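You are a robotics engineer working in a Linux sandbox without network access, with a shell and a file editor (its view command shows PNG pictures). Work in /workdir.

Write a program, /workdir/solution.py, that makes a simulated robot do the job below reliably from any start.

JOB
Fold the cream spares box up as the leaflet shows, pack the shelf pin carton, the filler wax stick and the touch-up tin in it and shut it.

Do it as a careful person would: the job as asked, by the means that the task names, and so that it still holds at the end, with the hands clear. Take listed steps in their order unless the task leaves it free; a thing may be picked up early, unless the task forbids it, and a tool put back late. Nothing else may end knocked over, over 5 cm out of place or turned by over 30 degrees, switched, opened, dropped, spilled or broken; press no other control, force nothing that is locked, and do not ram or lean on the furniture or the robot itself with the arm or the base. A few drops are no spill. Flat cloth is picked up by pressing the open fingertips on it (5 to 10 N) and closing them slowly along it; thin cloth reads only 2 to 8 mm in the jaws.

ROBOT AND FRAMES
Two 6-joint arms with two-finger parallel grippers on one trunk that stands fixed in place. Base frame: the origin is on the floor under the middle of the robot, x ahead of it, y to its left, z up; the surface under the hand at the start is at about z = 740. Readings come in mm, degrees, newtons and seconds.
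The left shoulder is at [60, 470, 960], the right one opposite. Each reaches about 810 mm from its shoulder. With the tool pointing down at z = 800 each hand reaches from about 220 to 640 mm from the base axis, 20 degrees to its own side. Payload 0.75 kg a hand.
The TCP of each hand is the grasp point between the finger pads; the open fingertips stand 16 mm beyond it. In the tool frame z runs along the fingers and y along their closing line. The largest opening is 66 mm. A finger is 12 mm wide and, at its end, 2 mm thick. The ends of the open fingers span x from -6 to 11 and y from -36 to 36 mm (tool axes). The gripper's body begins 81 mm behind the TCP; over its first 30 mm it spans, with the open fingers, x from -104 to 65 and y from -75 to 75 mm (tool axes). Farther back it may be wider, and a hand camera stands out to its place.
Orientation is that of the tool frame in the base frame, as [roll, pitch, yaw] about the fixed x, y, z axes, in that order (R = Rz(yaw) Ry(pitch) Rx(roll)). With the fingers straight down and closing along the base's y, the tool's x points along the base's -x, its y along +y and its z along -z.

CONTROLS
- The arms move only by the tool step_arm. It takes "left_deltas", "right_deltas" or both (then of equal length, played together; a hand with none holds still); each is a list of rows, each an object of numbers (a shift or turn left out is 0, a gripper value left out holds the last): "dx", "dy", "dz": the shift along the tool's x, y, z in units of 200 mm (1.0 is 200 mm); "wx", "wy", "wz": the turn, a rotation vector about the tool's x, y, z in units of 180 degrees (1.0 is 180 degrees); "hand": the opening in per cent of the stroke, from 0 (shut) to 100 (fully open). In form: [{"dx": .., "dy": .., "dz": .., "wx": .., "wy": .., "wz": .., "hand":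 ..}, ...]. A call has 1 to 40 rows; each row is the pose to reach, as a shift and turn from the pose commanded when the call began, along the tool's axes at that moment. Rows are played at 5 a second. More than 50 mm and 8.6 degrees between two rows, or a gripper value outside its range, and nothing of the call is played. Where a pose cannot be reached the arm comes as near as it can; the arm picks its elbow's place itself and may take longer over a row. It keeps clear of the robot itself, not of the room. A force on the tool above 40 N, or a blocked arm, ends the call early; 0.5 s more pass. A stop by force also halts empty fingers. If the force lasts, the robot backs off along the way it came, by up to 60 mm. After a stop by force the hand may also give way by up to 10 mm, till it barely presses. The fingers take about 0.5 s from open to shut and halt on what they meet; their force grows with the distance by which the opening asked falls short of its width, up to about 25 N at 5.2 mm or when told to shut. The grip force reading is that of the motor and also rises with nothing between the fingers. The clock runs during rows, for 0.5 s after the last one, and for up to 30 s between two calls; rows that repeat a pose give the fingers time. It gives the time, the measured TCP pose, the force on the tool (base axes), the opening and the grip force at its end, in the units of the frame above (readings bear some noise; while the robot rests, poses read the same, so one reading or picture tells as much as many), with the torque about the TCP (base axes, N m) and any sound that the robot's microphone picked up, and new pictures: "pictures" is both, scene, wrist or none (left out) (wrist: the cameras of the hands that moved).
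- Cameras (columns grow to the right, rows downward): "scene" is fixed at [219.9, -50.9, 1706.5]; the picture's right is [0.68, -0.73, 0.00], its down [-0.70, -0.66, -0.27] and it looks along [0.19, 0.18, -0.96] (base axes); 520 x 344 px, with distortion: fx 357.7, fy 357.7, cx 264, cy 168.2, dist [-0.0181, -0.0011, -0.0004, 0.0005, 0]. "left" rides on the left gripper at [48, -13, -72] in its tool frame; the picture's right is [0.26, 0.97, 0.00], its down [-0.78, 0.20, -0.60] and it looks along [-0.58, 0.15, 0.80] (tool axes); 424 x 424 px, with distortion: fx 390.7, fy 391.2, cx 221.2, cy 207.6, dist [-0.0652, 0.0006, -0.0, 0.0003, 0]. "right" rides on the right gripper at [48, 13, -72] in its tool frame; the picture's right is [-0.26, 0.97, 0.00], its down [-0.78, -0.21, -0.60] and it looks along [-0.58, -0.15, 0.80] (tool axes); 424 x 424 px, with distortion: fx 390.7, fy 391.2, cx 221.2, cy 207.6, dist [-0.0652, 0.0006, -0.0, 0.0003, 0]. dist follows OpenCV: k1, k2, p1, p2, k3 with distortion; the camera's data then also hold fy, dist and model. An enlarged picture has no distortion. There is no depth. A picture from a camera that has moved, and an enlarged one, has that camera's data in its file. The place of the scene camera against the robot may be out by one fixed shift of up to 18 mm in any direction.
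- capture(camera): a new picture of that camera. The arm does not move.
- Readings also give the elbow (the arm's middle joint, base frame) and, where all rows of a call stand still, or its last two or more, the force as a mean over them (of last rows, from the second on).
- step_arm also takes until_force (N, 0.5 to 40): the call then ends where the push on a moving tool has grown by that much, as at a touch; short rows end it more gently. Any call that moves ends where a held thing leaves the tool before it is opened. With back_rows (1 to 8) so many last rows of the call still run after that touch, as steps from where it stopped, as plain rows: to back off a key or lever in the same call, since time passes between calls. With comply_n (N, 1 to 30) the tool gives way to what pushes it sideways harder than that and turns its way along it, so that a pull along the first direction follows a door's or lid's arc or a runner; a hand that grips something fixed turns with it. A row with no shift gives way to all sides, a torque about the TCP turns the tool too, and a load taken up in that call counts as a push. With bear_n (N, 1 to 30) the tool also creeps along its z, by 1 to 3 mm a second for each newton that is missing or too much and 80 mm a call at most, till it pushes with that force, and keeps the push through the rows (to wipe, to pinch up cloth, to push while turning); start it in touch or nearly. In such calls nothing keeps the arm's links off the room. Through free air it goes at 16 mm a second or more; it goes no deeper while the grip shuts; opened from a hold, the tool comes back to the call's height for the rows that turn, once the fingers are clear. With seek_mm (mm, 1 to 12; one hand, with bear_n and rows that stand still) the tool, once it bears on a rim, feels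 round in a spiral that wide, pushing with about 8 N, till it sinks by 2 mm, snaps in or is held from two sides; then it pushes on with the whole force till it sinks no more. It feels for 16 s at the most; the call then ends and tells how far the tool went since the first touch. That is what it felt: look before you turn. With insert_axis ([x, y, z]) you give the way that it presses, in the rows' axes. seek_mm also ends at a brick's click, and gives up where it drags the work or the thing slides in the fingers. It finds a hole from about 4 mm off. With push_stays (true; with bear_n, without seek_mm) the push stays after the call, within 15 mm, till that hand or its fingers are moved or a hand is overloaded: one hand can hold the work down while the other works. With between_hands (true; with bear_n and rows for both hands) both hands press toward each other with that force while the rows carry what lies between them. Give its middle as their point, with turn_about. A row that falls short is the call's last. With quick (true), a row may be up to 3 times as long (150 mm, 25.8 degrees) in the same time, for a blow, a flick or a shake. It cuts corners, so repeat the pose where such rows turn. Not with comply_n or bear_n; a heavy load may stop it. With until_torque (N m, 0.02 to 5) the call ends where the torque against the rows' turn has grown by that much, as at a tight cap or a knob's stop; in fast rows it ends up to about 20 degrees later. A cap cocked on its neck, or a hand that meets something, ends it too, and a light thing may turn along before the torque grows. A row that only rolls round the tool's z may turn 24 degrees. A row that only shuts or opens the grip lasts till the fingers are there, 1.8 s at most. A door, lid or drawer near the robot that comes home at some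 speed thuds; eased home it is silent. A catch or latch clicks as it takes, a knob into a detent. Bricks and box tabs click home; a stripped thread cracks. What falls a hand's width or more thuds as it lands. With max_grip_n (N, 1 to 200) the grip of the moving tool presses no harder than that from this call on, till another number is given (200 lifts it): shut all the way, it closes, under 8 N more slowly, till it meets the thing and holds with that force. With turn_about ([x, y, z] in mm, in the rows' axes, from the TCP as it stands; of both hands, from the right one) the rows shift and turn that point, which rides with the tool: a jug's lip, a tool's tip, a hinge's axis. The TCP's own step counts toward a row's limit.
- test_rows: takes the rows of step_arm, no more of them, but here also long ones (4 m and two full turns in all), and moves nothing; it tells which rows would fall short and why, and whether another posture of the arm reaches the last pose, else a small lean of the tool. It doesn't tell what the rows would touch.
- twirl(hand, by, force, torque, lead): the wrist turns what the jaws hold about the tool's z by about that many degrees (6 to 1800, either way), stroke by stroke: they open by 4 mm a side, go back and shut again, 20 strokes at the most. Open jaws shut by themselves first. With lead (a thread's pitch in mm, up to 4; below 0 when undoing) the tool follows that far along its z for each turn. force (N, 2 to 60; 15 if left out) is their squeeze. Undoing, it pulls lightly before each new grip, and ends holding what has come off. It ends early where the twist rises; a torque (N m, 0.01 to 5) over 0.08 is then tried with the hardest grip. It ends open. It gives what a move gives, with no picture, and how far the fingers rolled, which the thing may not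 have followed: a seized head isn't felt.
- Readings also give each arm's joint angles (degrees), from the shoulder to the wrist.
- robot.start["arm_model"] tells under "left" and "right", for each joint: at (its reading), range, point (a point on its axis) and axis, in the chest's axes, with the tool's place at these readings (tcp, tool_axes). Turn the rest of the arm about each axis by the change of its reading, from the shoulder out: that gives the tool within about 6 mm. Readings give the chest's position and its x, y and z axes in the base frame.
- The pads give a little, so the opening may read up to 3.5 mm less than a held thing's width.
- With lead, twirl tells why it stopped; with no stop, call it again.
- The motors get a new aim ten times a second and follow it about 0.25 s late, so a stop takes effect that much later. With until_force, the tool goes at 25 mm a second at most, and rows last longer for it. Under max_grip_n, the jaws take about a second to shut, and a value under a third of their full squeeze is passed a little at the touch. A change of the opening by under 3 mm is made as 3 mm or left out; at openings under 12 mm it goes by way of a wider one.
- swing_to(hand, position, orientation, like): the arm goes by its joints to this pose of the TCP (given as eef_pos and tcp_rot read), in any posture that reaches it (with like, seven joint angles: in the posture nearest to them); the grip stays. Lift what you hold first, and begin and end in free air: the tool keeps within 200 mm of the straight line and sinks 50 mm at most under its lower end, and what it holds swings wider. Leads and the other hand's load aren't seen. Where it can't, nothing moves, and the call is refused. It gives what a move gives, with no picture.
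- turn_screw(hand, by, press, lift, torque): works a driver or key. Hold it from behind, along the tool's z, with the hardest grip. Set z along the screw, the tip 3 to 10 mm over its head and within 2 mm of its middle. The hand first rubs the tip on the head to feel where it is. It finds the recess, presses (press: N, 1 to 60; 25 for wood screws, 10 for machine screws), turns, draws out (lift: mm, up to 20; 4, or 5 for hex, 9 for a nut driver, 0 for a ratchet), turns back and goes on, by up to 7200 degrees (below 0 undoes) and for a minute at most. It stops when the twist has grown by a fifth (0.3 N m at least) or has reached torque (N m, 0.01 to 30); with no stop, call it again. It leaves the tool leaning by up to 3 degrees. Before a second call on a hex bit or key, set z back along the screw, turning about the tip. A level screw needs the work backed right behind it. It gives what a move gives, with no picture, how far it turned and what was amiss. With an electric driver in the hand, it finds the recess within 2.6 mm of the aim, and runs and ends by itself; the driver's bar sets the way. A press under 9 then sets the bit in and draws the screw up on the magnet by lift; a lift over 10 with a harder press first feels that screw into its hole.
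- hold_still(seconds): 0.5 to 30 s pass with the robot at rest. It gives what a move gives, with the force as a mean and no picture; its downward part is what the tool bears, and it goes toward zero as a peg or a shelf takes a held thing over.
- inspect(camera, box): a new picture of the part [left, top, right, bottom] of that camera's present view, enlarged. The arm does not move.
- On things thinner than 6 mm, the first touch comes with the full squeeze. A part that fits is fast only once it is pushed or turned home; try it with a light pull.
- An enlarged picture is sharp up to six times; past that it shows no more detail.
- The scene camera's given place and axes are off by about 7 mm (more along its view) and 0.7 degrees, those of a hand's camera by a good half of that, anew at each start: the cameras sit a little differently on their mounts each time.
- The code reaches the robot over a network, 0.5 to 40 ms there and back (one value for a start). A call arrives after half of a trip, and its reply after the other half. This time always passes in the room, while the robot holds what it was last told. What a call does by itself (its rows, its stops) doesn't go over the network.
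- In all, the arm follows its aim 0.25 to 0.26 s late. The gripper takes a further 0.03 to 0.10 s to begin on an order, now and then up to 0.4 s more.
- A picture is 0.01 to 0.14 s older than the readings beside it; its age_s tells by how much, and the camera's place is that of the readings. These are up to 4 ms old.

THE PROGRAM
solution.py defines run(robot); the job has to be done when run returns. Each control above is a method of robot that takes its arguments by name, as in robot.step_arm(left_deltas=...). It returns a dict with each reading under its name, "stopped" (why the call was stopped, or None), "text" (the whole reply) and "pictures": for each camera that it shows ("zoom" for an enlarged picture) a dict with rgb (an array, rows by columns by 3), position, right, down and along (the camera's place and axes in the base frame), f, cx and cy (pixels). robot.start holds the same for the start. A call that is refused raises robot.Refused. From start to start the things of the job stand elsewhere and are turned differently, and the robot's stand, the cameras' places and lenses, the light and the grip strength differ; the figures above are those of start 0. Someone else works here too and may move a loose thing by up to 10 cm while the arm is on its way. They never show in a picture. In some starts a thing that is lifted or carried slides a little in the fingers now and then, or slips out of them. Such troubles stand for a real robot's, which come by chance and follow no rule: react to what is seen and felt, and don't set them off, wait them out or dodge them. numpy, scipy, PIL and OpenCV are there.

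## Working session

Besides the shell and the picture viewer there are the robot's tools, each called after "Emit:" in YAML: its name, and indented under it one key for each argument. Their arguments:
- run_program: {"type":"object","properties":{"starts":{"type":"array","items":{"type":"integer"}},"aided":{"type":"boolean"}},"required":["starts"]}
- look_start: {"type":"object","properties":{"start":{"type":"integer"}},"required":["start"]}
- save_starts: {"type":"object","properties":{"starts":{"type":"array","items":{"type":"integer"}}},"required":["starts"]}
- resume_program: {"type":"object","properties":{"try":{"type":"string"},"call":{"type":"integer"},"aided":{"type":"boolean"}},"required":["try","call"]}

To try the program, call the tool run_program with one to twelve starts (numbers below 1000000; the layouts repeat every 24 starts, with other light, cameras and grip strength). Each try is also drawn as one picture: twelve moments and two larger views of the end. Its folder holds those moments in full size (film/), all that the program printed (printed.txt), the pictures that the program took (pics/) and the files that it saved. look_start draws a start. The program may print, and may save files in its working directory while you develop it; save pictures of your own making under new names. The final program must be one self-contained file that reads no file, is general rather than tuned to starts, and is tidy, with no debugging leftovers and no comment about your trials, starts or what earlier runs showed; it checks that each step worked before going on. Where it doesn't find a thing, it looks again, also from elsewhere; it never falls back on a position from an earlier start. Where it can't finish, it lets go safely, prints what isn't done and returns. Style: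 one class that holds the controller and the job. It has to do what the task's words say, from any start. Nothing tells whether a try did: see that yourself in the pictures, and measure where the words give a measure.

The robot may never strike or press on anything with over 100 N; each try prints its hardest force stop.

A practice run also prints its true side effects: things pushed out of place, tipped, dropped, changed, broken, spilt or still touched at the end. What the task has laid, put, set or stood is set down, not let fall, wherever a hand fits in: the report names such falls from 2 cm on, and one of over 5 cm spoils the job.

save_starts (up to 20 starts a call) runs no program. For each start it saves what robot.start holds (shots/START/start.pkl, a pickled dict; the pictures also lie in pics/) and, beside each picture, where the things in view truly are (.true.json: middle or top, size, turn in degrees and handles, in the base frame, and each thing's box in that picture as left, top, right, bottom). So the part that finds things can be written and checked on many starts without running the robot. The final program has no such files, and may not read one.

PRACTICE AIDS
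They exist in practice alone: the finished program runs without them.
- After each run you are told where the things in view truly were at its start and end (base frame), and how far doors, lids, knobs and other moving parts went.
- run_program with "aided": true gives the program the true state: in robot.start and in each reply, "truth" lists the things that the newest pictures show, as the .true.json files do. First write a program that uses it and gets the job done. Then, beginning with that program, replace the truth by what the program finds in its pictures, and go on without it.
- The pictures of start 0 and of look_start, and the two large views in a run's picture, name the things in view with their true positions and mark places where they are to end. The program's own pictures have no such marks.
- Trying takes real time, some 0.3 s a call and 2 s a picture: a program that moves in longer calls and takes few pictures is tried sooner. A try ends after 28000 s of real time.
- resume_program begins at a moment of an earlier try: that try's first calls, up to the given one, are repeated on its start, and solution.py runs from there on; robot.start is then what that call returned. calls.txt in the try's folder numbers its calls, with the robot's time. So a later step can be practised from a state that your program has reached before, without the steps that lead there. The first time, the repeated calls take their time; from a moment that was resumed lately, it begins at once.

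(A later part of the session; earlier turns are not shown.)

View /workdir/tmp/a.png

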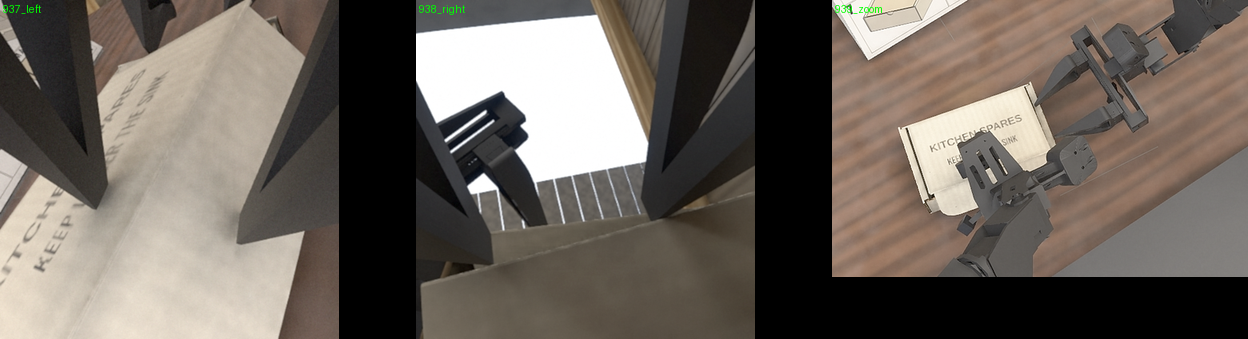

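```bash
cd /workdir && cmp solution.py dev/final_080.py && echo same && wc -l solution.py && grep -n "open(\|pickle\|truth\|imwrite\|\.save" solution.py
```

```text
same
1573 solution.py
```

Emit:
run_program:
  starts: [2401,2405,2409,2411,2415,2416,2417,2418,2419,2421,2422,2423]

```text
start 2401: the program ran to its end; ended at 1424 s after 940 calls; force stops 0; side effects: none; picture: runs/082_start2401/film.png
truly, at the start (base frame, mm): cream spares box middle [375.0, 33.0, 741.0], turned -123.0 degrees; shelf pin carton middle [594.0, 129.0, 749.0], turned 63.0 degrees; cream spares box inside top [379.0, 31.0, 743.0], turned -123.0 degrees; filler wax stick middle [305.0, 233.0, 748.0], turned 97.0 degrees; touch-up tin middle [497.0, -361.0, 750.0], turned 95.0 degrees; cream spares box right back ear middle [383.0, -108.0, 741.0], turned to 0.0 degrees (shut 90.0, open 0.0); cream spares box right lid wing middle [459.0, -147.0, 741.0], turned to 0.0 degrees (shut 90.0, open 0.0); cream spares box right outer wall middle [307.0, -71.0, 741.0], turned to -0.0 degrees (shut 90.0, open 0.0); cream spares box right wall top middle [289.0, -99.0, 741.0], turned to 0.0 degrees (shut 90.0, open 0.0); cream spares box back wall middle [446.0, -14.0, 741.0], turned to -0.0 degrees (shut 90.0, open 0.0); cream spares box right inner wall middle [271.0, -127.0, 741.0], turned to 0.0 degrees (shut 90.0, open 0.0); cream spares box lid middle [515.0, -59.0, 741.0], turned to -0.0 degrees (shut 90.0, open 0.0); cream spares box right front ear middle [244.0, -17.0, 741.0], turned to -0.0 degrees (shut 90.0, open 0.0); cream spares box tuck flap middle [582.0, -102.0, 741.0], turned to -0.0 degrees (shut 90.0, open 0.0); cream spares box front wall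 middle [305.0, 79.0, 741.0], turned to 0.0 degrees (shut 90.0, open 0.0); cream spares box left lid wing middle [573.0, 28.0, 741.0], turned to 0.0 degrees (shut 90.0, open 0.0)
truly, at the end (base frame, mm): cream spares box middle [346.0, 3.0, 741.0], turned -94.0 degrees; cream spares box left wall top middle [351.0, 93.0, 803.0], turned to 87.5 degrees (shut 90.0, open 0.0); cream spares box right wall top middle [340.0, -87.0, 803.0], turned to 87.4 degrees (shut 90.0, open 0.0); cream spares box left outer wall middle [351.0, 96.0, 772.0], turned to 89.5 degrees (shut 90.0, open 0.0); cream spares box left front ear middle [321.0, 94.0, 771.0], turned to 89.5 degrees (shut 90.0, open 0.0); cream spares box left inner wall middle [351.0, 89.0, 773.0], turned to 91.8 degrees (shut 90.0, open 0.0); cream spares box left lid wing middle [352.0, 84.0, 778.0], turned to 91.2 degrees (shut 90.0, open 0.0); cream spares box right outer wall middle [340.0, -91.0, 772.0], turned to 89.6 degrees (shut 90.0, open 0.0); cream spares box right inner wall middle [340.0, -84.0, 773.0], turned to 91.9 degrees (shut 90.0, open 0.0); cream spares box right lid wing middle [342.0, -78.0, 778.0], turned to 92.1 degrees (shut 90.0, open 0.0); cream spares box lid middle [346.0, 3.0, 800.0], turned to 91.5 degrees (shut 90.0, open 0.0); cream spares box front wall middle [291.0, 6.0, 772.0], turned to 89.3 degrees (shut 90.0, open 0.0); cream spares box tuck flap middle [294.0, 6.0, 771.0], turned to 88.1 degrees (shut 90.0, open 0.0); cream spares box back wall middle [399.0, -1.0, 772.0], turned to 91.1 degrees (shut 90.0, open 0.0)
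truly, parts that move: cream spares box right back ear turns from 90 (shut) to 0 (open) degrees: 0 at the start, -0.1 to 172 on the way, 90 at the end; cream spares box right lid wing turns from 90 (shut) to 0 (open) degrees: 0 at the start, 0 to 155.2 on the way, 92.1 at the end; cream spares box right outer wall turns from 90 (shut) to 0 (open) degrees: -0 at the start, -0 to 90.4 on the way, 89.6 at the end; cream spares box right wall top turns from 90 (shut) to 0 (open) degrees: 0 at the start, 0 to 98.1 on the way, 87.4 at the end; cream spares box back wall turns from 90 (shut) to 0 (open) degrees: -0 at the start, -0 to 91.1 on the way, 91.1 at the end; cream spares box right inner wall turns from 90 (shut) to 0 (open) degrees: 0 at the start, 0 to 107.9 on the way, 91.9 at the end; cream spares box lid turns from 90 (shut) to 0 (open) degrees: -0 at the start, -1.3 to 91.5 on the way, 91.5 at the end; cream spares box right front ear turns from 90 (shut) to 0 (open) degrees: -0 at the start, -27.4 to 163.4 on the way, 89.8 at the end
The box is folded, packed and shut.

start 2405: the program ran to its end; ended at 1386 s after 890 calls; force stops 0; side effects: none; picture: runs/082_start2405/film.png
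truly, at the start (base frame, mm): cream spares box middle [311.0, 2.0, 741.0], turned -81.0 degrees; shelf pin carton middle [371.0, 314.0, 749.0], turned -5.0 degrees; cream spares box inside top [315.0, 3.0, 743.0], turned -81.0 degrees; filler wax stick middle [212.0, 380.0, 748.0], turned 9.0 degrees; touch-up tin middle [351.0, -403.0, 750.0], turned -131.0 degrees; cream spares box right outer wall middle [330.0, -120.0, 741.0], turned to -0.0 degrees (shut 90.0, open 0.0); cream spares box right wall top middle [335.0, -154.0, 741.0], turned to 0.0 degrees (shut 90.0, open 0.0); cream spares box right back ear middle [410.0, -97.0, 741.0], turned to 0.0 degrees (shut 90.0, open 0.0); cream spares box right inner wall middle [340.0, -186.0, 741.0], turned to 0.0 degrees (shut 90.0, open 0.0); cream spares box right front ear middle [246.0, -122.0, 741.0], turned to -0.0 degrees (shut 90.0, open 0.0); cream spares box left inner wall middle [282.0, 191.0, 741.0], turned to 0.0 degrees (shut 90.0, open 0.0); cream spares box left back ear middle [376.0, 127.0, 741.0], turned to 0.0 degrees (shut 90.0, open 0.0); cream spares box back wall middle [395.0, 15.0, 741.0], turned to -0.0 degrees (shut 90.0, open 0.0); cream spares box left lid wing middle [461.0, 131.0, 741.0], turned to 0.0 degrees (shut 90.0, open 0.0); cream spares box front wall middle [228.0, -10.0, 741.0], turned to 0.0 degrees (shut 90.0, open 0.0); cream spares box left wall top middle [287.0, 159.0, 741.0], turned to 0.0 degrees (shut 90.0, open 0.0)
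truly, at the end (base frame, mm): cream spares box middle [349.0, -1.0, 741.0], turned -93.0 degrees; cream spares box left wall top middle [353.0, 89.0, 803.0], turned to 86.7 degrees (shut 90.0, open 0.0); cream spares box right wall top middle [344.0, -92.0, 803.0], turned to 89.6 degrees (shut 90.0, open 0.0); cream spares box left outer wall middle [353.0, 92.0, 772.0], turned to 89.6 degrees (shut 90.0, open 0.0); cream spares box left inner wall middle [353.0, 85.0, 773.0], turned to 92.6 degrees (shut 90.0, open 0.0); cream spares box right outer wall middle [344.0, -95.0, 772.0], turned to 89.6 degrees (shut 90.0, open 0.0); cream spares box left lid wing middle [354.0, 79.0, 778.0], turned to 92.8 degrees (shut 90.0, open 0.0); cream spares box right inner wall middle [344.0, -88.0, 773.0], turned to 89.7 degrees (shut 90.0, open 0.0); cream spares box right lid wing middle [346.0, -83.0, 778.0], turned to 92.3 degrees (shut 90.0, open 0.0); cream spares box right front ear middle [313.0, -90.0, 771.0], turned to 90.0 degrees (shut 90.0, open 0.0); cream spares box lid middle [349.0, -1.0, 800.0], turned to 91.5 degrees (shut 90.0, open 0.0); cream spares box back wall middle [402.0, -4.0, 772.0], turned to 91.1 degrees (shut 90.0, open 0.0); cream spares box front wall middle [294.0, 1.0, 772.0], turned to 89.3 degrees (shut 90.0, open 0.0); cream spares box tuck flap middle [297.0, 1.0, 771.0], turned to 88.1 degrees (shut 90.0, open 0.0)
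truly, parts that move: cream spares box right outer wall turns from 90 (shut) to 0 (open) degrees: -0 at the start, -0 to 90.4 on the way, 89.6 at the end; cream spares box right wall top turns from 90 (shut) to 0 (open) degrees: 0 at the start, -0.1 to 98.1 on the way, 89.6 at the end; cream spares box right back ear turns from 90 (shut) to 0 (open) degrees: 0 at the start, 0 to 172 on the way, 90 at the end; cream spares box right inner wall turns from 90 (shut) to 0 (open) degrees: 0 at the start, -0.1 to 108.3 on the way, 89.7 at the end; cream spares box right front ear turns from 90 (shut) to 0 (open) degrees: -0 at the start, -25.1 to 164.7 on the way, 90 at the end; cream spares box left inner wall turns from 90 (shut) to 0 (open) degrees: 0 at the start, 0 to 109.7 on the way, 92.6 at the end; cream spares box left back ear turns from 90 (shut) to 0 (open) degrees: 0 at the start, 0 to 172 on the way, 89.5 at the end; cream spares box back wall turns from 90 (shut) to 0 (open) degrees: -0 at the start, -0 to 91.1 on the way, 91.1 at the end
The box is folded, packed and shut.

start 2409: the program ran to its end; ended at 1366 s after 918 calls; force stops 0; side effects: none; picture: runs/082_start2409/film.png
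truly, at the start (base frame, mm): cream spares box middle [229.0, 44.0, 741.0], turned -95.0 degrees; shelf pin carton middle [328.0, 294.0, 749.0], turned 118.0 degrees; cream spares box inside top [233.0, 44.0, 743.0], turned -95.0 degrees; filler wax stick middle [424.0, 280.0, 748.0], turned 172.0 degrees; touch-up tin middle [448.0, -238.0, 750.0], turned -93.0 degrees; cream spares box right back ear middle [301.0, -77.0, 741.0], turned to 0.0 degrees (shut 90.0, open 0.0); cream spares box right outer wall middle [217.0, -79.0, 741.0], turned to -0.0 degrees (shut 90.0, open 0.0); cream spares box back wall middle [313.0, 36.0, 741.0], turned to -0.0 degrees (shut 90.0, open 0.0); cream spares box right wall top middle [214.0, -113.0, 741.0], turned to 0.0 degrees (shut 90.0, open 0.0); cream spares box right lid wing middle [386.0, -75.0, 741.0], turned to 0.0 degrees (shut 90.0, open 0.0); cream spares box right inner wall middle [211.0, -146.0, 741.0], turned to 0.0 degrees (shut 90.0, open 0.0); cream spares box lid middle [395.0, 29.0, 741.0], turned to -0.0 degrees (shut 90.0, open 0.0); cream spares box left back ear middle [322.0, 150.0, 741.0], turned to 0.0 degrees (shut 90.0, open 0.0); cream spares box left inner wall middle [247.0, 235.0, 741.0], turned to 0.0 degrees (shut 90.0, open 0.0); cream spares box left lid wing middle [405.0, 132.0, 741.0], turned to 0.0 degrees (shut 90.0, open 0.0); cream spares box left wall top middle [243.0, 201.0, 741.0], turned to 0.0 degrees (shut 90.0, open 0.0)
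truly, at the end (base frame, mm): cream spares box middle [349.0, 8.0, 741.0], turned -91.0 degrees; cream spares box left wall top middle [351.0, 98.0, 803.0], turned to 87.9 degrees (shut 90.0, open 0.0); cream spares box right wall top middle [348.0, -83.0, 803.0], turned to 87.2 degrees (shut 90.0, open 0.0); cream spares box left outer wall middle [351.0, 101.0, 772.0], turned to 89.5 degrees (shut 90.0, open 0.0); cream spares box left inner wall middle [351.0, 94.0, 773.0], turned to 91.4 degrees (shut 90.0, open 0.0); cream spares box left lid wing middle [352.0, 89.0, 778.0], turned to 92.1 degrees (shut 90.0, open 0.0); cream spares box right outer wall middle [348.0, -86.0, 772.0], turned to 89.6 degrees (shut 90.0, open 0.0); cream spares box right inner wall middle [348.0, -79.0, 773.0], turned to 92.1 degrees (shut 90.0, open 0.0); cream spares box right lid wing middle [349.0, -74.0, 778.0], turned to 91.7 degrees (shut 90.0, open 0.0); cream spares box lid middle [350.0, 8.0, 800.0], turned to 91.5 degrees (shut 90.0, open 0.0); cream spares box back wall middle [403.0, 7.0, 772.0], turned to 91.0 degrees (shut 90.0, open 0.0); cream spares box tuck flap middle [298.0, 8.0, 771.0], turned to 88.1 degrees (shut 90.0, open 0.0); cream spares box front wall middle [295.0, 9.0, 772.0], turned to 89.4 degrees (shut 90.0, open 0.0); leaflet middle [669.0, 110.0, 873.0], turned -81.0 degrees
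truly, parts that move: cream spares box right back ear turns from 90 (shut) to 0 (open) degrees: 0 at the start, -0.1 to 172 on the way, 90 at the end; cream spares box right outer wall turns from 90 (shut) to 0 (open) degrees: -0 at the start, -0 to 90.5 on the way, 89.6 at the end; cream spares box back wall turns from 90 (shut) to 0 (open) degrees: -0 at the start, -0 to 91.1 on the way, 91 at the end; cream spares box right wall top turns from 90 (shut) to 0 (open) degrees: 0 at the start, 0 to 97.9 on the way, 87.2 at the end; cream spares box right lid wing turns from 90 (shut) to 0 (open) degrees: 0 at the start, 0 to 154.6 on the way, 91.7 at the end; cream spares box right inner wall turns from 90 (shut) to 0 (open) degrees: 0 at the start, 0 to 109.1 on the way, 92.1 at the end; cream spares box lid turns from 90 (shut) to 0 (open) degrees: -0 at the start, -1.6 to 91.5 on the way, 91.5 at the end; cream spares box left back ear turns from 90 (shut) to 0 (open) degrees: 0 at the start, 0 to 172 on the way, 89.5 at the end
The box is folded, packed and shut.

start 2411: the program ran to its end; ended at 1368 s after 898 calls; force stops 0; side effects: none; picture: runs/082_start2411/film.png
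truly, at the start (base frame, mm): cream spares box middle [324.0, -60.0, 741.0], turned -121.0 degrees; shelf pin carton middle [341.0, 224.0, 749.0], turned 48.0 degrees; cream spares box inside top [327.0, -62.0, 743.0], turned -121.0 degrees; filler wax stick middle [536.0, 196.0, 748.0], turned -148.0 degrees; touch-up tin middle [240.0, -386.0, 750.0], turned -81.0 degrees; cream spares box left front ear middle [311.0, 80.0, 741.0], turned to -0.0 degrees (shut 90.0, open 0.0); cream spares box left wall top middle [405.0, 76.0, 741.0], turned to 0.0 degrees (shut 90.0, open 0.0); cream spares box left outer wall middle [387.0, 47.0, 741.0], turned to -0.0 degrees (shut 90.0, open 0.0); cream spares box left inner wall middle [422.0, 104.0, 741.0], turned to 0.0 degrees (shut 90.0, open 0.0); cream spares box right back ear middle [337.0, -200.0, 741.0], turned to 0.0 degrees (shut 90.0, open 0.0); cream spares box right lid wing middle [414.0, -235.0, 741.0], turned to 0.0 degrees (shut 90.0, open 0.0); cream spares box back wall middle [396.0, -103.0, 741.0], turned to -0.0 degrees (shut 90.0, open 0.0); cream spares box front wall middle [251.0, -17.0, 741.0], turned to 0.0 degrees (shut 90.0, open 0.0); cream spares box lid middle [468.0, -146.0, 741.0], turned to -0.0 degrees (shut 90.0, open 0.0); cream spares box left back ear middle [453.0, -5.0, 741.0], turned to 0.0 degrees (shut 90.0, open 0.0); cream spares box right outer wall middle [260.0, -166.0, 741.0], turned to -0.0 degrees (shut 90.0, open 0.0)
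truly, at the end (base frame, mm): cream spares box middle [349.0, 1.0, 742.0], turned -91.0 degrees; cream spares box left wall top middle [351.0, 91.0, 803.0], turned to 86.8 degrees (shut 90.0, open 0.0); cream spares box right wall top middle [348.0, -89.0, 802.0], turned to 94.9 degrees (shut 90.0, open 0.0); cream spares box left outer wall middle [351.0, 94.0, 772.0], turned to 89.6 degrees (shut 90.0, open 0.0); cream spares box right outer wall middle [348.0, -93.0, 772.0], turned to 89.6 degrees (shut 90.0, open 0.0); cream spares box left inner wall middle [351.0, 87.0, 773.0], turned to 92.5 degrees (shut 90.0, open 0.0); cream spares box left lid wing middle [352.0, 82.0, 778.0], turned to 92.0 degrees (shut 90.0, open 0.0); cream spares box left front ear middle [321.0, 92.0, 771.0], turned to 89.5 degrees (shut 90.0, open 0.0); cream spares box right inner wall middle [348.0, -86.0, 772.0], turned to 85.4 degrees (shut 90.0, open 0.0); cream spares box right lid wing middle [349.0, -80.0, 778.0], turned to 91.9 degrees (shut 90.0, open 0.0); cream spares box lid middle [350.0, 1.0, 800.0], turned to 91.5 degrees (shut 90.0, open 0.0); cream spares box back wall middle [403.0, 0.0, 772.0], turned to 91.1 degrees (shut 90.0, open 0.0); cream spares box tuck flap middle [298.0, 2.0, 771.0], turned to 88.1 degrees (shut 90.0, open 0.0); cream spares box front wall middle [295.0, 2.0, 772.0], turned to 89.3 degrees (shut 90.0, open 0.0); leaflet middle [688.0, -91.0, 873.0], turned -93.0 degrees
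truly, parts that move: cream spares box left front ear turns from 90 (shut) to 0 (open) degrees: -0 at the start, -27.9 to 171.4 on the way, 89.5 at the end; cream spares box left wall top turns from 90 (shut) to 0 (open) degrees: 0 at the start, -0.1 to 97.1 on the way, 86.8 at the end; cream spares box left outer wall turns from 90 (shut) to 0 (open) degrees: -0 at the start, -0.1 to 90.9 on the way, 89.6 at the end; cream spares box left inner wall turns from 90 (shut) to 0 (open) degrees: 0 at the start, 0 to 110 on the way, 92.5 at the end; cream spares box right back ear turns from 90 (shut) to 0 (open) degrees: 0 at the start, -0.1 to 172 on the way, 89.8 at the end; cream spares box right lid wing turns from 90 (shut) to 0 (open) degrees: 0 at the start, 0 to 154.9 on the way, 91.9 at the end; cream spares box back wall turns from 90 (shut) to 0 (open) degrees: -0 at the start, -0 to 91.1 on the way, 91.1 at the end; cream spares box front wall turns from 90 (shut) to 0 (open) degrees: 0 at the start, 0 to 146.8 on the way, 89.3 at the end
The box is folded, packed and shut.

start 2415: the program ran to its end; ended at 1378 s after 926 calls; force stops 0; side effects: none; picture: runs/082_start2415/film.png
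truly, at the start (base frame, mm): cream spares box middle [328.0, -24.0, 741.0], turned -96.0 degrees; shelf pin carton middle [366.0, 278.0, 749.0], turned -131.0 degrees; cream spares box inside top [332.0, -24.0, 743.0], turned -96.0 degrees; filler wax stick middle [473.0, 204.0, 748.0], turned 13.0 degrees; touch-up tin middle [400.0, -280.0, 750.0], turned -66.0 degrees; cream spares box left inner wall middle [347.0, 166.0, 741.0], turned to 0.0 degrees (shut 90.0, open 0.0); cream spares box left wall top middle [344.0, 133.0, 741.0], turned to 0.0 degrees (shut 90.0, open 0.0); cream spares box left outer wall middle [340.0, 100.0, 741.0], turned to -0.0 degrees (shut 90.0, open 0.0); cream spares box left back ear middle [422.0, 81.0, 741.0], turned to 0.0 degrees (shut 90.0, open 0.0); cream spares box left front ear middle [256.0, 98.0, 741.0], turned to -0.0 degrees (shut 90.0, open 0.0); cream spares box left lid wing middle [505.0, 63.0, 741.0], turned to 0.0 degrees (shut 90.0, open 0.0); cream spares box right front ear middle [234.0, -129.0, 741.0], turned to -0.0 degrees (shut 90.0, open 0.0); cream spares box front wall middle [244.0, -15.0, 741.0], turned to -0.0 degrees (shut 90.0, open 0.0); cream spares box right outer wall middle [315.0, -147.0, 741.0], turned to -0.0 degrees (shut 90.0, open 0.0); cream spares box right wall top middle [312.0, -181.0, 741.0], turned to 0.0 degrees (shut 90.0, open 0.0); cream spares box back wall middle [412.0, -32.0, 741.0], turned to -0.0 degrees (shut 90.0, open 0.0)
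truly, at the end (base frame, mm): cream spares box left wall top middle [350.0, 99.0, 803.0], turned to 87.4 degrees (shut 90.0, open 0.0); cream spares box right wall top middle [345.0, -81.0, 803.0], turned to 87.8 degrees (shut 90.0, open 0.0); cream spares box left outer wall middle [350.0, 102.0, 772.0], turned to 89.6 degrees (shut 90.0, open 0.0); cream spares box left inner wall middle [350.0, 95.0, 773.0], turned to 91.9 degrees (shut 90.0, open 0.0); cream spares box left lid wing middle [351.0, 91.0, 778.0], turned to 90.5 degrees (shut 90.0, open 0.0); cream spares box right outer wall middle [345.0, -85.0, 772.0], turned to 89.6 degrees (shut 90.0, open 0.0); cream spares box right inner wall middle [346.0, -78.0, 773.0], turned to 91.6 degrees (shut 90.0, open 0.0); cream spares box right lid wing middle [347.0, -72.0, 778.0], turned to 91.9 degrees (shut 90.0, open 0.0); cream spares box lid middle [348.0, 9.0, 800.0], turned to 91.5 degrees (shut 90.0, open 0.0); cream spares box back wall middle [401.0, 8.0, 772.0], turned to 91.1 degrees (shut 90.0, open 0.0); cream spares box tuck flap middle [296.0, 10.0, 771.0], turned to 88.1 degrees (shut 90.0, open 0.0); cream spares box front wall middle [293.0, 10.0, 772.0], turned to 89.3 degrees (shut 90.0, open 0.0)
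truly, parts that move: cream spares box left inner wall turns from 90 (shut) to 0 (open) degrees: 0 at the start, 0 to 109.4 on the way, 91.9 at the end; cream spares box left wall top turns from 90 (shut) to 0 (open) degrees: 0 at the start, 0 to 97.3 on the way, 87.4 at the end; cream spares box left outer wall turns from 90 (shut) to 0 (open) degrees: -0 at the start, -0 to 90.9 on the way, 89.6 at the end; cream spares box left back ear turns from 90 (shut) to 0 (open) degrees: 0 at the start, 0 to 172 on the way, 89.5 at the end; cream spares box left front ear turns from 90 (shut) to 0 (open) degrees: -0 at the start, -27.9 to 170 on the way, 89.5 at the end; cream spares box left lid wing turns from 90 (shut) to 0 (open) degrees: 0 at the start, 0 to 153.9 on the way, 90.5 at the end; cream spares box right front ear turns from 90 (shut) to 0 (open) degrees: -0 at the start, -27.9 to 165.5 on the way, 90 at the end; cream spares box front wall turns from 90 (shut) to 0 (open) degrees: -0 at the start, -0 to 146.8 on the way, 89.3 at the end
The box is folded, packed and shut.

start 2416: the program ran to its end; ended at 1299 s after 847 calls; force stops 0; side effects: none; picture: runs/082_start2416/film.png
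truly, at the start (base frame, mm): cream spares box middle [379.0, 48.0, 741.0], turned -99.0 degrees; shelf pin carton middle [356.0, 321.0, 749.0], turned -143.0 degrees; cream spares box inside top [383.0, 47.0, 743.0], turned -99.0 degrees; filler wax stick middle [278.0, 464.0, 748.0], turned 107.0 degrees; touch-up tin middle [564.0, -249.0, 750.0], turned -11.0 degrees; cream spares box right outer wall middle [360.0, -75.0, 741.0], turned to -0.0 degrees (shut 90.0, open 0.0); cream spares box right wall top middle [355.0, -108.0, 741.0], turned to 0.0 degrees (shut 90.0, open 0.0); cream spares box right front ear middle [280.0, -52.0, 741.0], turned to -0.0 degrees (shut 90.0, open 0.0); cream spares box right inner wall middle [350.0, -141.0, 741.0], turned to 0.0 degrees (shut 90.0, open 0.0); cream spares box right back ear middle [444.0, -77.0, 741.0], turned to 0.0 degrees (shut 90.0, open 0.0); cream spares box front wall middle [295.0, 60.0, 741.0], turned to 0.0 degrees (shut 90.0, open 0.0); cream spares box back wall middle [462.0, 35.0, 741.0], turned to -0.0 degrees (shut 90.0, open 0.0); cream spares box left inner wall middle [407.0, 237.0, 741.0], turned to 0.0 degrees (shut 90.0, open 0.0); cream spares box right lid wing middle [529.0, -80.0, 741.0], turned to 0.0 degrees (shut 90.0, open 0.0); cream spares box lid middle [544.0, 23.0, 741.0], turned to -0.0 degrees (shut 90.0, open 0.0); cream spares box left wall top middle [402.0, 204.0, 741.0], turned to 0.0 degrees (shut 90.0, open 0.0)
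truly, at the end (base frame, mm): cream spares box middle [343.0, -2.0, 741.0], turned -93.0 degrees; cream spares box left wall top middle [347.0, 89.0, 803.0], turned to 87.5 degrees (shut 90.0, open 0.0); cream spares box right wall top middle [338.0, -92.0, 802.0], turned to 90.6 degrees (shut 90.0, open 0.0); cream spares box left outer wall middle [347.0, 92.0, 772.0], turned to 89.6 degrees (shut 90.0, open 0.0); cream spares box right outer wall middle [338.0, -95.0, 772.0], turned to 89.6 degrees (shut 90.0, open 0.0); cream spares box left lid wing middle [347.0, 81.0, 778.0], turned to 89.0 degrees (shut 90.0, open 0.0); cream spares box left inner wall middle [346.0, 85.0, 773.0], turned to 91.8 degrees (shut 90.0, open 0.0); cream spares box left front ear middle [316.0, 90.0, 771.0], turned to 89.5 degrees (shut 90.0, open 0.0); cream spares box right inner wall middle [339.0, -88.0, 772.0], turned to 88.7 degrees (shut 90.0, open 0.0); cream spares box right lid wing middle [340.0, -83.0, 778.0], turned to 92.4 degrees (shut 90.0, open 0.0); cream spares box right front ear middle [308.0, -90.0, 771.0], turned to 90.0 degrees (shut 90.0, open 0.0); cream spares box lid middle [343.0, -2.0, 800.0], turned to 91.5 degrees (shut 90.0, open 0.0); cream spares box back wall middle [396.0, -4.0, 772.0], turned to 91.1 degrees (shut 90.0, open 0.0); cream spares box front wall middle [288.0, 1.0, 772.0], turned to 89.3 degrees (shut 90.0, open 0.0); cream spares box tuck flap middle [291.0, 1.0, 771.0], turned to 88.1 degrees (shut 90.0, open 0.0)
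truly, parts that move: cream spares box right outer wall turns from 90 (shut) to 0 (open) degrees: -0 at the start, -0 to 90.4 on the way, 89.6 at the end; cream spares box right wall top turns from 90 (shut) to 0 (open) degrees: 0 at the start, 0 to 98.6 on the way, 90.6 at the end; cream spares box right front ear turns from 90 (shut) to 0 (open) degrees: -0 at the start, -27.9 to 166.5 on the way, 90 at the end; cream spares box right inner wall turns from 90 (shut) to 0 (open) degrees: 0 at the start, -0.1 to 108.3 on the way, 88.7 at the end; cream spares box right back ear turns from 90 (shut) to 0 (open) degrees: 0 at the start, 0 to 172 on the way, 90 at the end; cream spares box front wall turns from 90 (shut) to 0 (open) degrees: 0 at the start, 0 to 146.7 on the way, 89.3 at the end; cream spares box back wall turns from 90 (shut) to 0 (open) degrees: -0 at the start, -0 to 91.1 on the way, 91.1 at the end; cream spares box left inner wall turns from 90 (shut) to 0 (open) degrees: 0 at the start, 0 to 109.9 on the way, 91.8 at the end
The box is folded, packed and shut.

start 2417: the program ran to its end; ended at 1350 s after 884 calls; force stops 0; side effects: none; picture: runs/082_start2417/film.png
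truly, at the start (base frame, mm): cream spares box middle [308.0, 145.0, 741.0], turned -68.0 degrees; shelf pin carton middle [466.0, 371.0, 749.0], turned 169.0 degrees; cream spares box inside top [312.0, 146.0, 743.0], turned -68.0 degrees; filler wax stick middle [572.0, 372.0, 748.0], turned 31.0 degrees; touch-up tin middle [354.0, -212.0, 750.0], turned 73.0 degrees; cream spares box left back ear middle [342.0, 282.0, 741.0], turned to 0.0 degrees (shut 90.0, open 0.0); cream spares box left wall top middle [248.0, 291.0, 741.0], turned to 0.0 degrees (shut 90.0, open 0.0); cream spares box left inner wall middle [236.0, 322.0, 741.0], turned to 0.0 degrees (shut 90.0, open 0.0); cream spares box left outer wall middle [261.0, 260.0, 741.0], turned to -0.0 degrees (shut 90.0, open 0.0); cream spares box left lid wing middle [424.0, 305.0, 741.0], turned to 0.0 degrees (shut 90.0, open 0.0); cream spares box right front ear middle [274.0, 8.0, 741.0], turned to -0.0 degrees (shut 90.0, open 0.0); cream spares box right outer wall middle [355.0, 30.0, 741.0], turned to -0.0 degrees (shut 90.0, open 0.0); cream spares box right wall top middle [367.0, -1.0, 741.0], turned to 0.0 degrees (shut 90.0, open 0.0); cream spares box right inner wall middle [380.0, -32.0, 741.0], turned to 0.0 degrees (shut 90.0, open 0.0); cream spares box back wall middle [386.0, 177.0, 741.0], turned to -0.0 degrees (shut 90.0, open 0.0); cream spares box front wall middle [230.0, 113.0, 741.0], turned to 0.0 degrees (shut 90.0, open 0.0)
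truly, at the end (base frame, mm): cream spares box middle [346.0, -1.0, 742.0], turned -93.0 degrees; cream spares box left wall top middle [351.0, 89.0, 803.0], turned to 87.3 degrees (shut 90.0, open 0.0); cream spares box right wall top middle [341.0, -91.0, 802.0], turned to 94.9 degrees (shut 90.0, open 0.0); cream spares box left outer wall middle [351.0, 92.0, 772.0], turned to 89.6 degrees (shut 90.0, open 0.0); cream spares box left lid wing middle [352.0, 81.0, 778.0], turned to 89.0 degrees (shut 90.0, open 0.0); cream spares box left inner wall middle [351.0, 85.0, 773.0], turned to 92.0 degrees (shut 90.0, open 0.0); cream spares box right outer wall middle [341.0, -95.0, 772.0], turned to 89.6 degrees (shut 90.0, open 0.0); cream spares box right inner wall middle [341.0, -88.0, 772.0], turned to 85.4 degrees (shut 90.0, open 0.0); cream spares box right lid wing middle [342.0, -83.0, 778.0], turned to 90.8 degrees (shut 90.0, open 0.0); cream spares box right front ear middle [310.0, -90.0, 771.0], turned to 89.6 degrees (shut 90.0, open 0.0); cream spares box lid middle [346.0, -1.0, 800.0], turned to 91.5 degrees (shut 90.0, open 0.0); cream spares box back wall middle [399.0, -4.0, 772.0], turned to 91.1 degrees (shut 90.0, open 0.0); cream spares box front wall middle [292.0, 2.0, 772.0], turned to 89.3 degrees (shut 90.0, open 0.0); cream spares box tuck flap middle [295.0, 1.0, 771.0], turned to 88.1 degrees (shut 90.0, open 0.0)
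truly, parts that move: cream spares box left back ear turns from 90 (shut) to 0 (open) degrees: 0 at the start, 0 to 172 on the way, 89.5 at the end; cream spares box left wall top turns from 90 (shut) to 0 (open) degrees: 0 at the start, 0 to 96 on the way, 87.3 at the end; cream spares box left inner wall turns from 90 (shut) to 0 (open) degrees: 0 at the start, 0 to 110.2 on the way, 92 at the end; cream spares box left outer wall turns from 90 (shut) to 0 (open) degrees: -0 at the start, -0 to 91.2 on the way, 89.6 at the end; cream spares box left lid wing turns from 90 (shut) to 0 (open) degrees: 0 at the start, 0 to 156.5 on the way, 89 at the end; cream spares box right front ear turns from 90 (shut) to 0 (open) degrees: -0 at the start, -25.5 to 165.2 on the way, 89.6 at the end; cream spares box right outer wall turns from 90 (shut) to 0 (open) degrees: -0 at the start, -0 to 90.5 on the way, 89.6 at the end; cream spares box right wall top turns from 90 (shut) to 0 (open) degrees: 0 at the start, 0 to 98.9 on the way, 94.9 at the end
The box is folded, packed and shut.

start 2418: the program ran to its end; ended at 1380 s after 928 calls; force stops 0; side effects: none; picture: runs/082_start2418/film.png
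truly, at the start (base frame, mm): cream spares box middle [371.0, -6.0, 741.0], turned -90.0 degrees; shelf pin carton middle [312.0, 277.0, 749.0], turned -107.0 degrees; cream spares box inside top [375.0, -6.0, 743.0], turned -90.0 degrees; filler wax stick middle [486.0, 245.0, 748.0], turned 90.0 degrees; touch-up tin middle [296.0, -285.0, 750.0], turned 113.0 degrees; cream spares box left inner wall middle [371.0, 185.0, 741.0], turned to 0.0 degrees (shut 90.0, open 0.0); cream spares box left wall top middle [371.0, 152.0, 741.0], turned to 0.0 degrees (shut 90.0, open 0.0); cream spares box left outer wall middle [371.0, 118.0, 741.0], turned to -0.0 degrees (shut 90.0, open 0.0); cream spares box left front ear middle [288.0, 108.0, 741.0], turned to -0.0 degrees (shut 90.0, open 0.0); cream spares box left back ear middle [454.0, 108.0, 741.0], turned to 0.0 degrees (shut 90.0, open 0.0); cream spares box left lid wing middle [539.0, 98.0, 741.0], turned to 0.0 degrees (shut 90.0, open 0.0); cream spares box front wall middle [286.0, -6.0, 741.0], turned to 0.0 degrees (shut 90.0, open 0.0); cream spares box back wall middle [455.0, -6.0, 741.0], turned to -0.0 degrees (shut 90.0, open 0.0); cream spares box right front ear middle [287.0, -119.0, 741.0], turned to -0.0 degrees (shut 90.0, open 0.0); cream spares box right outer wall middle [370.0, -130.0, 741.0], turned to -0.0 degrees (shut 90.0, open 0.0); cream spares box right wall top middle [370.0, -164.0, 741.0], turned to 0.0 degrees (shut 90.0, open 0.0)
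truly, at the end (base frame, mm): cream spares box middle [338.0, 10.0, 741.0], turned -92.0 degrees; cream spares box left wall top middle [341.0, 100.0, 803.0], turned to 86.2 degrees (shut 90.0, open 0.0); cream spares box right wall top middle [335.0, -80.0, 803.0], turned to 87.5 degrees (shut 90.0, open 0.0); cream spares box left outer wall middle [341.0, 103.0, 772.0], turned to 89.6 degrees (shut 90.0, open 0.0); cream spares box left inner wall middle [341.0, 96.0, 773.0], turned to 93.1 degrees (shut 90.0, open 0.0); cream spares box left lid wing middle [342.0, 91.0, 778.0], turned to 92.2 degrees (shut 90.0, open 0.0); cream spares box right outer wall middle [335.0, -84.0, 772.0], turned to 89.6 degrees (shut 90.0, open 0.0); cream spares box right inner wall middle [335.0, -77.0, 773.0], turned to 91.8 degrees (shut 90.0, open 0.0); cream spares box right lid wing middle [336.0, -71.0, 778.0], turned to 92.0 degrees (shut 90.0, open 0.0); cream spares box lid middle [338.0, 10.0, 800.0], turned to 91.4 degrees (shut 90.0, open 0.0); cream spares box back wall middle [391.0, 8.0, 772.0], turned to 91.1 degrees (shut 90.0, open 0.0); cream spares box front wall middle [284.0, 12.0, 772.0], turned to 89.3 degrees (shut 90.0, open 0.0); cream spares box tuck flap middle [287.0, 12.0, 771.0], turned to 88.1 degrees (shut 90.0, open 0.0)
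truly, parts that move: cream spares box left inner wall turns from 90 (shut) to 0 (open) degrees: 0 at the start, 0 to 109.7 on the way, 93.1 at the end; cream spares box left wall top turns from 90 (shut) to 0 (open) degrees: 0 at the start, 0 to 93.9 on the way, 86.2 at the end; cream spares box left outer wall turns from 90 (shut) to 0 (open) degrees: -0 at the start, -0 to 91.7 on the way, 89.6 at the end; cream spares box left front ear turns from 90 (shut) to 0 (open) degrees: -0 at the start, -27.9 to 169.9 on the way, 89.5 at the end; cream spares box left back ear turns from 90 (shut) to 0 (open) degrees: 0 at the start, 0 to 172 on the way, 89.5 at the end; cream spares box left lid wing turns from 90 (shut) to 0 (open) degrees: 0 at the start, 0 to 155.5 on the way, 92.2 at the end; cream spares box front wall turns from 90 (shut) to 0 (open) degrees: 0 at the start, 0 to 146.9 on the way, 89.3 at the end; cream spares box back wall turns from 90 (shut) to 0 (open) degrees: -0 at the start, -0 to 91.1 on the way, 91.1 at the end
The box is folded, packed and shut.

start 2419: the program ran to its end; ended at 1645 s after 1059 calls; force stops 0; side effects: none; picture: runs/082_start2419/film.png
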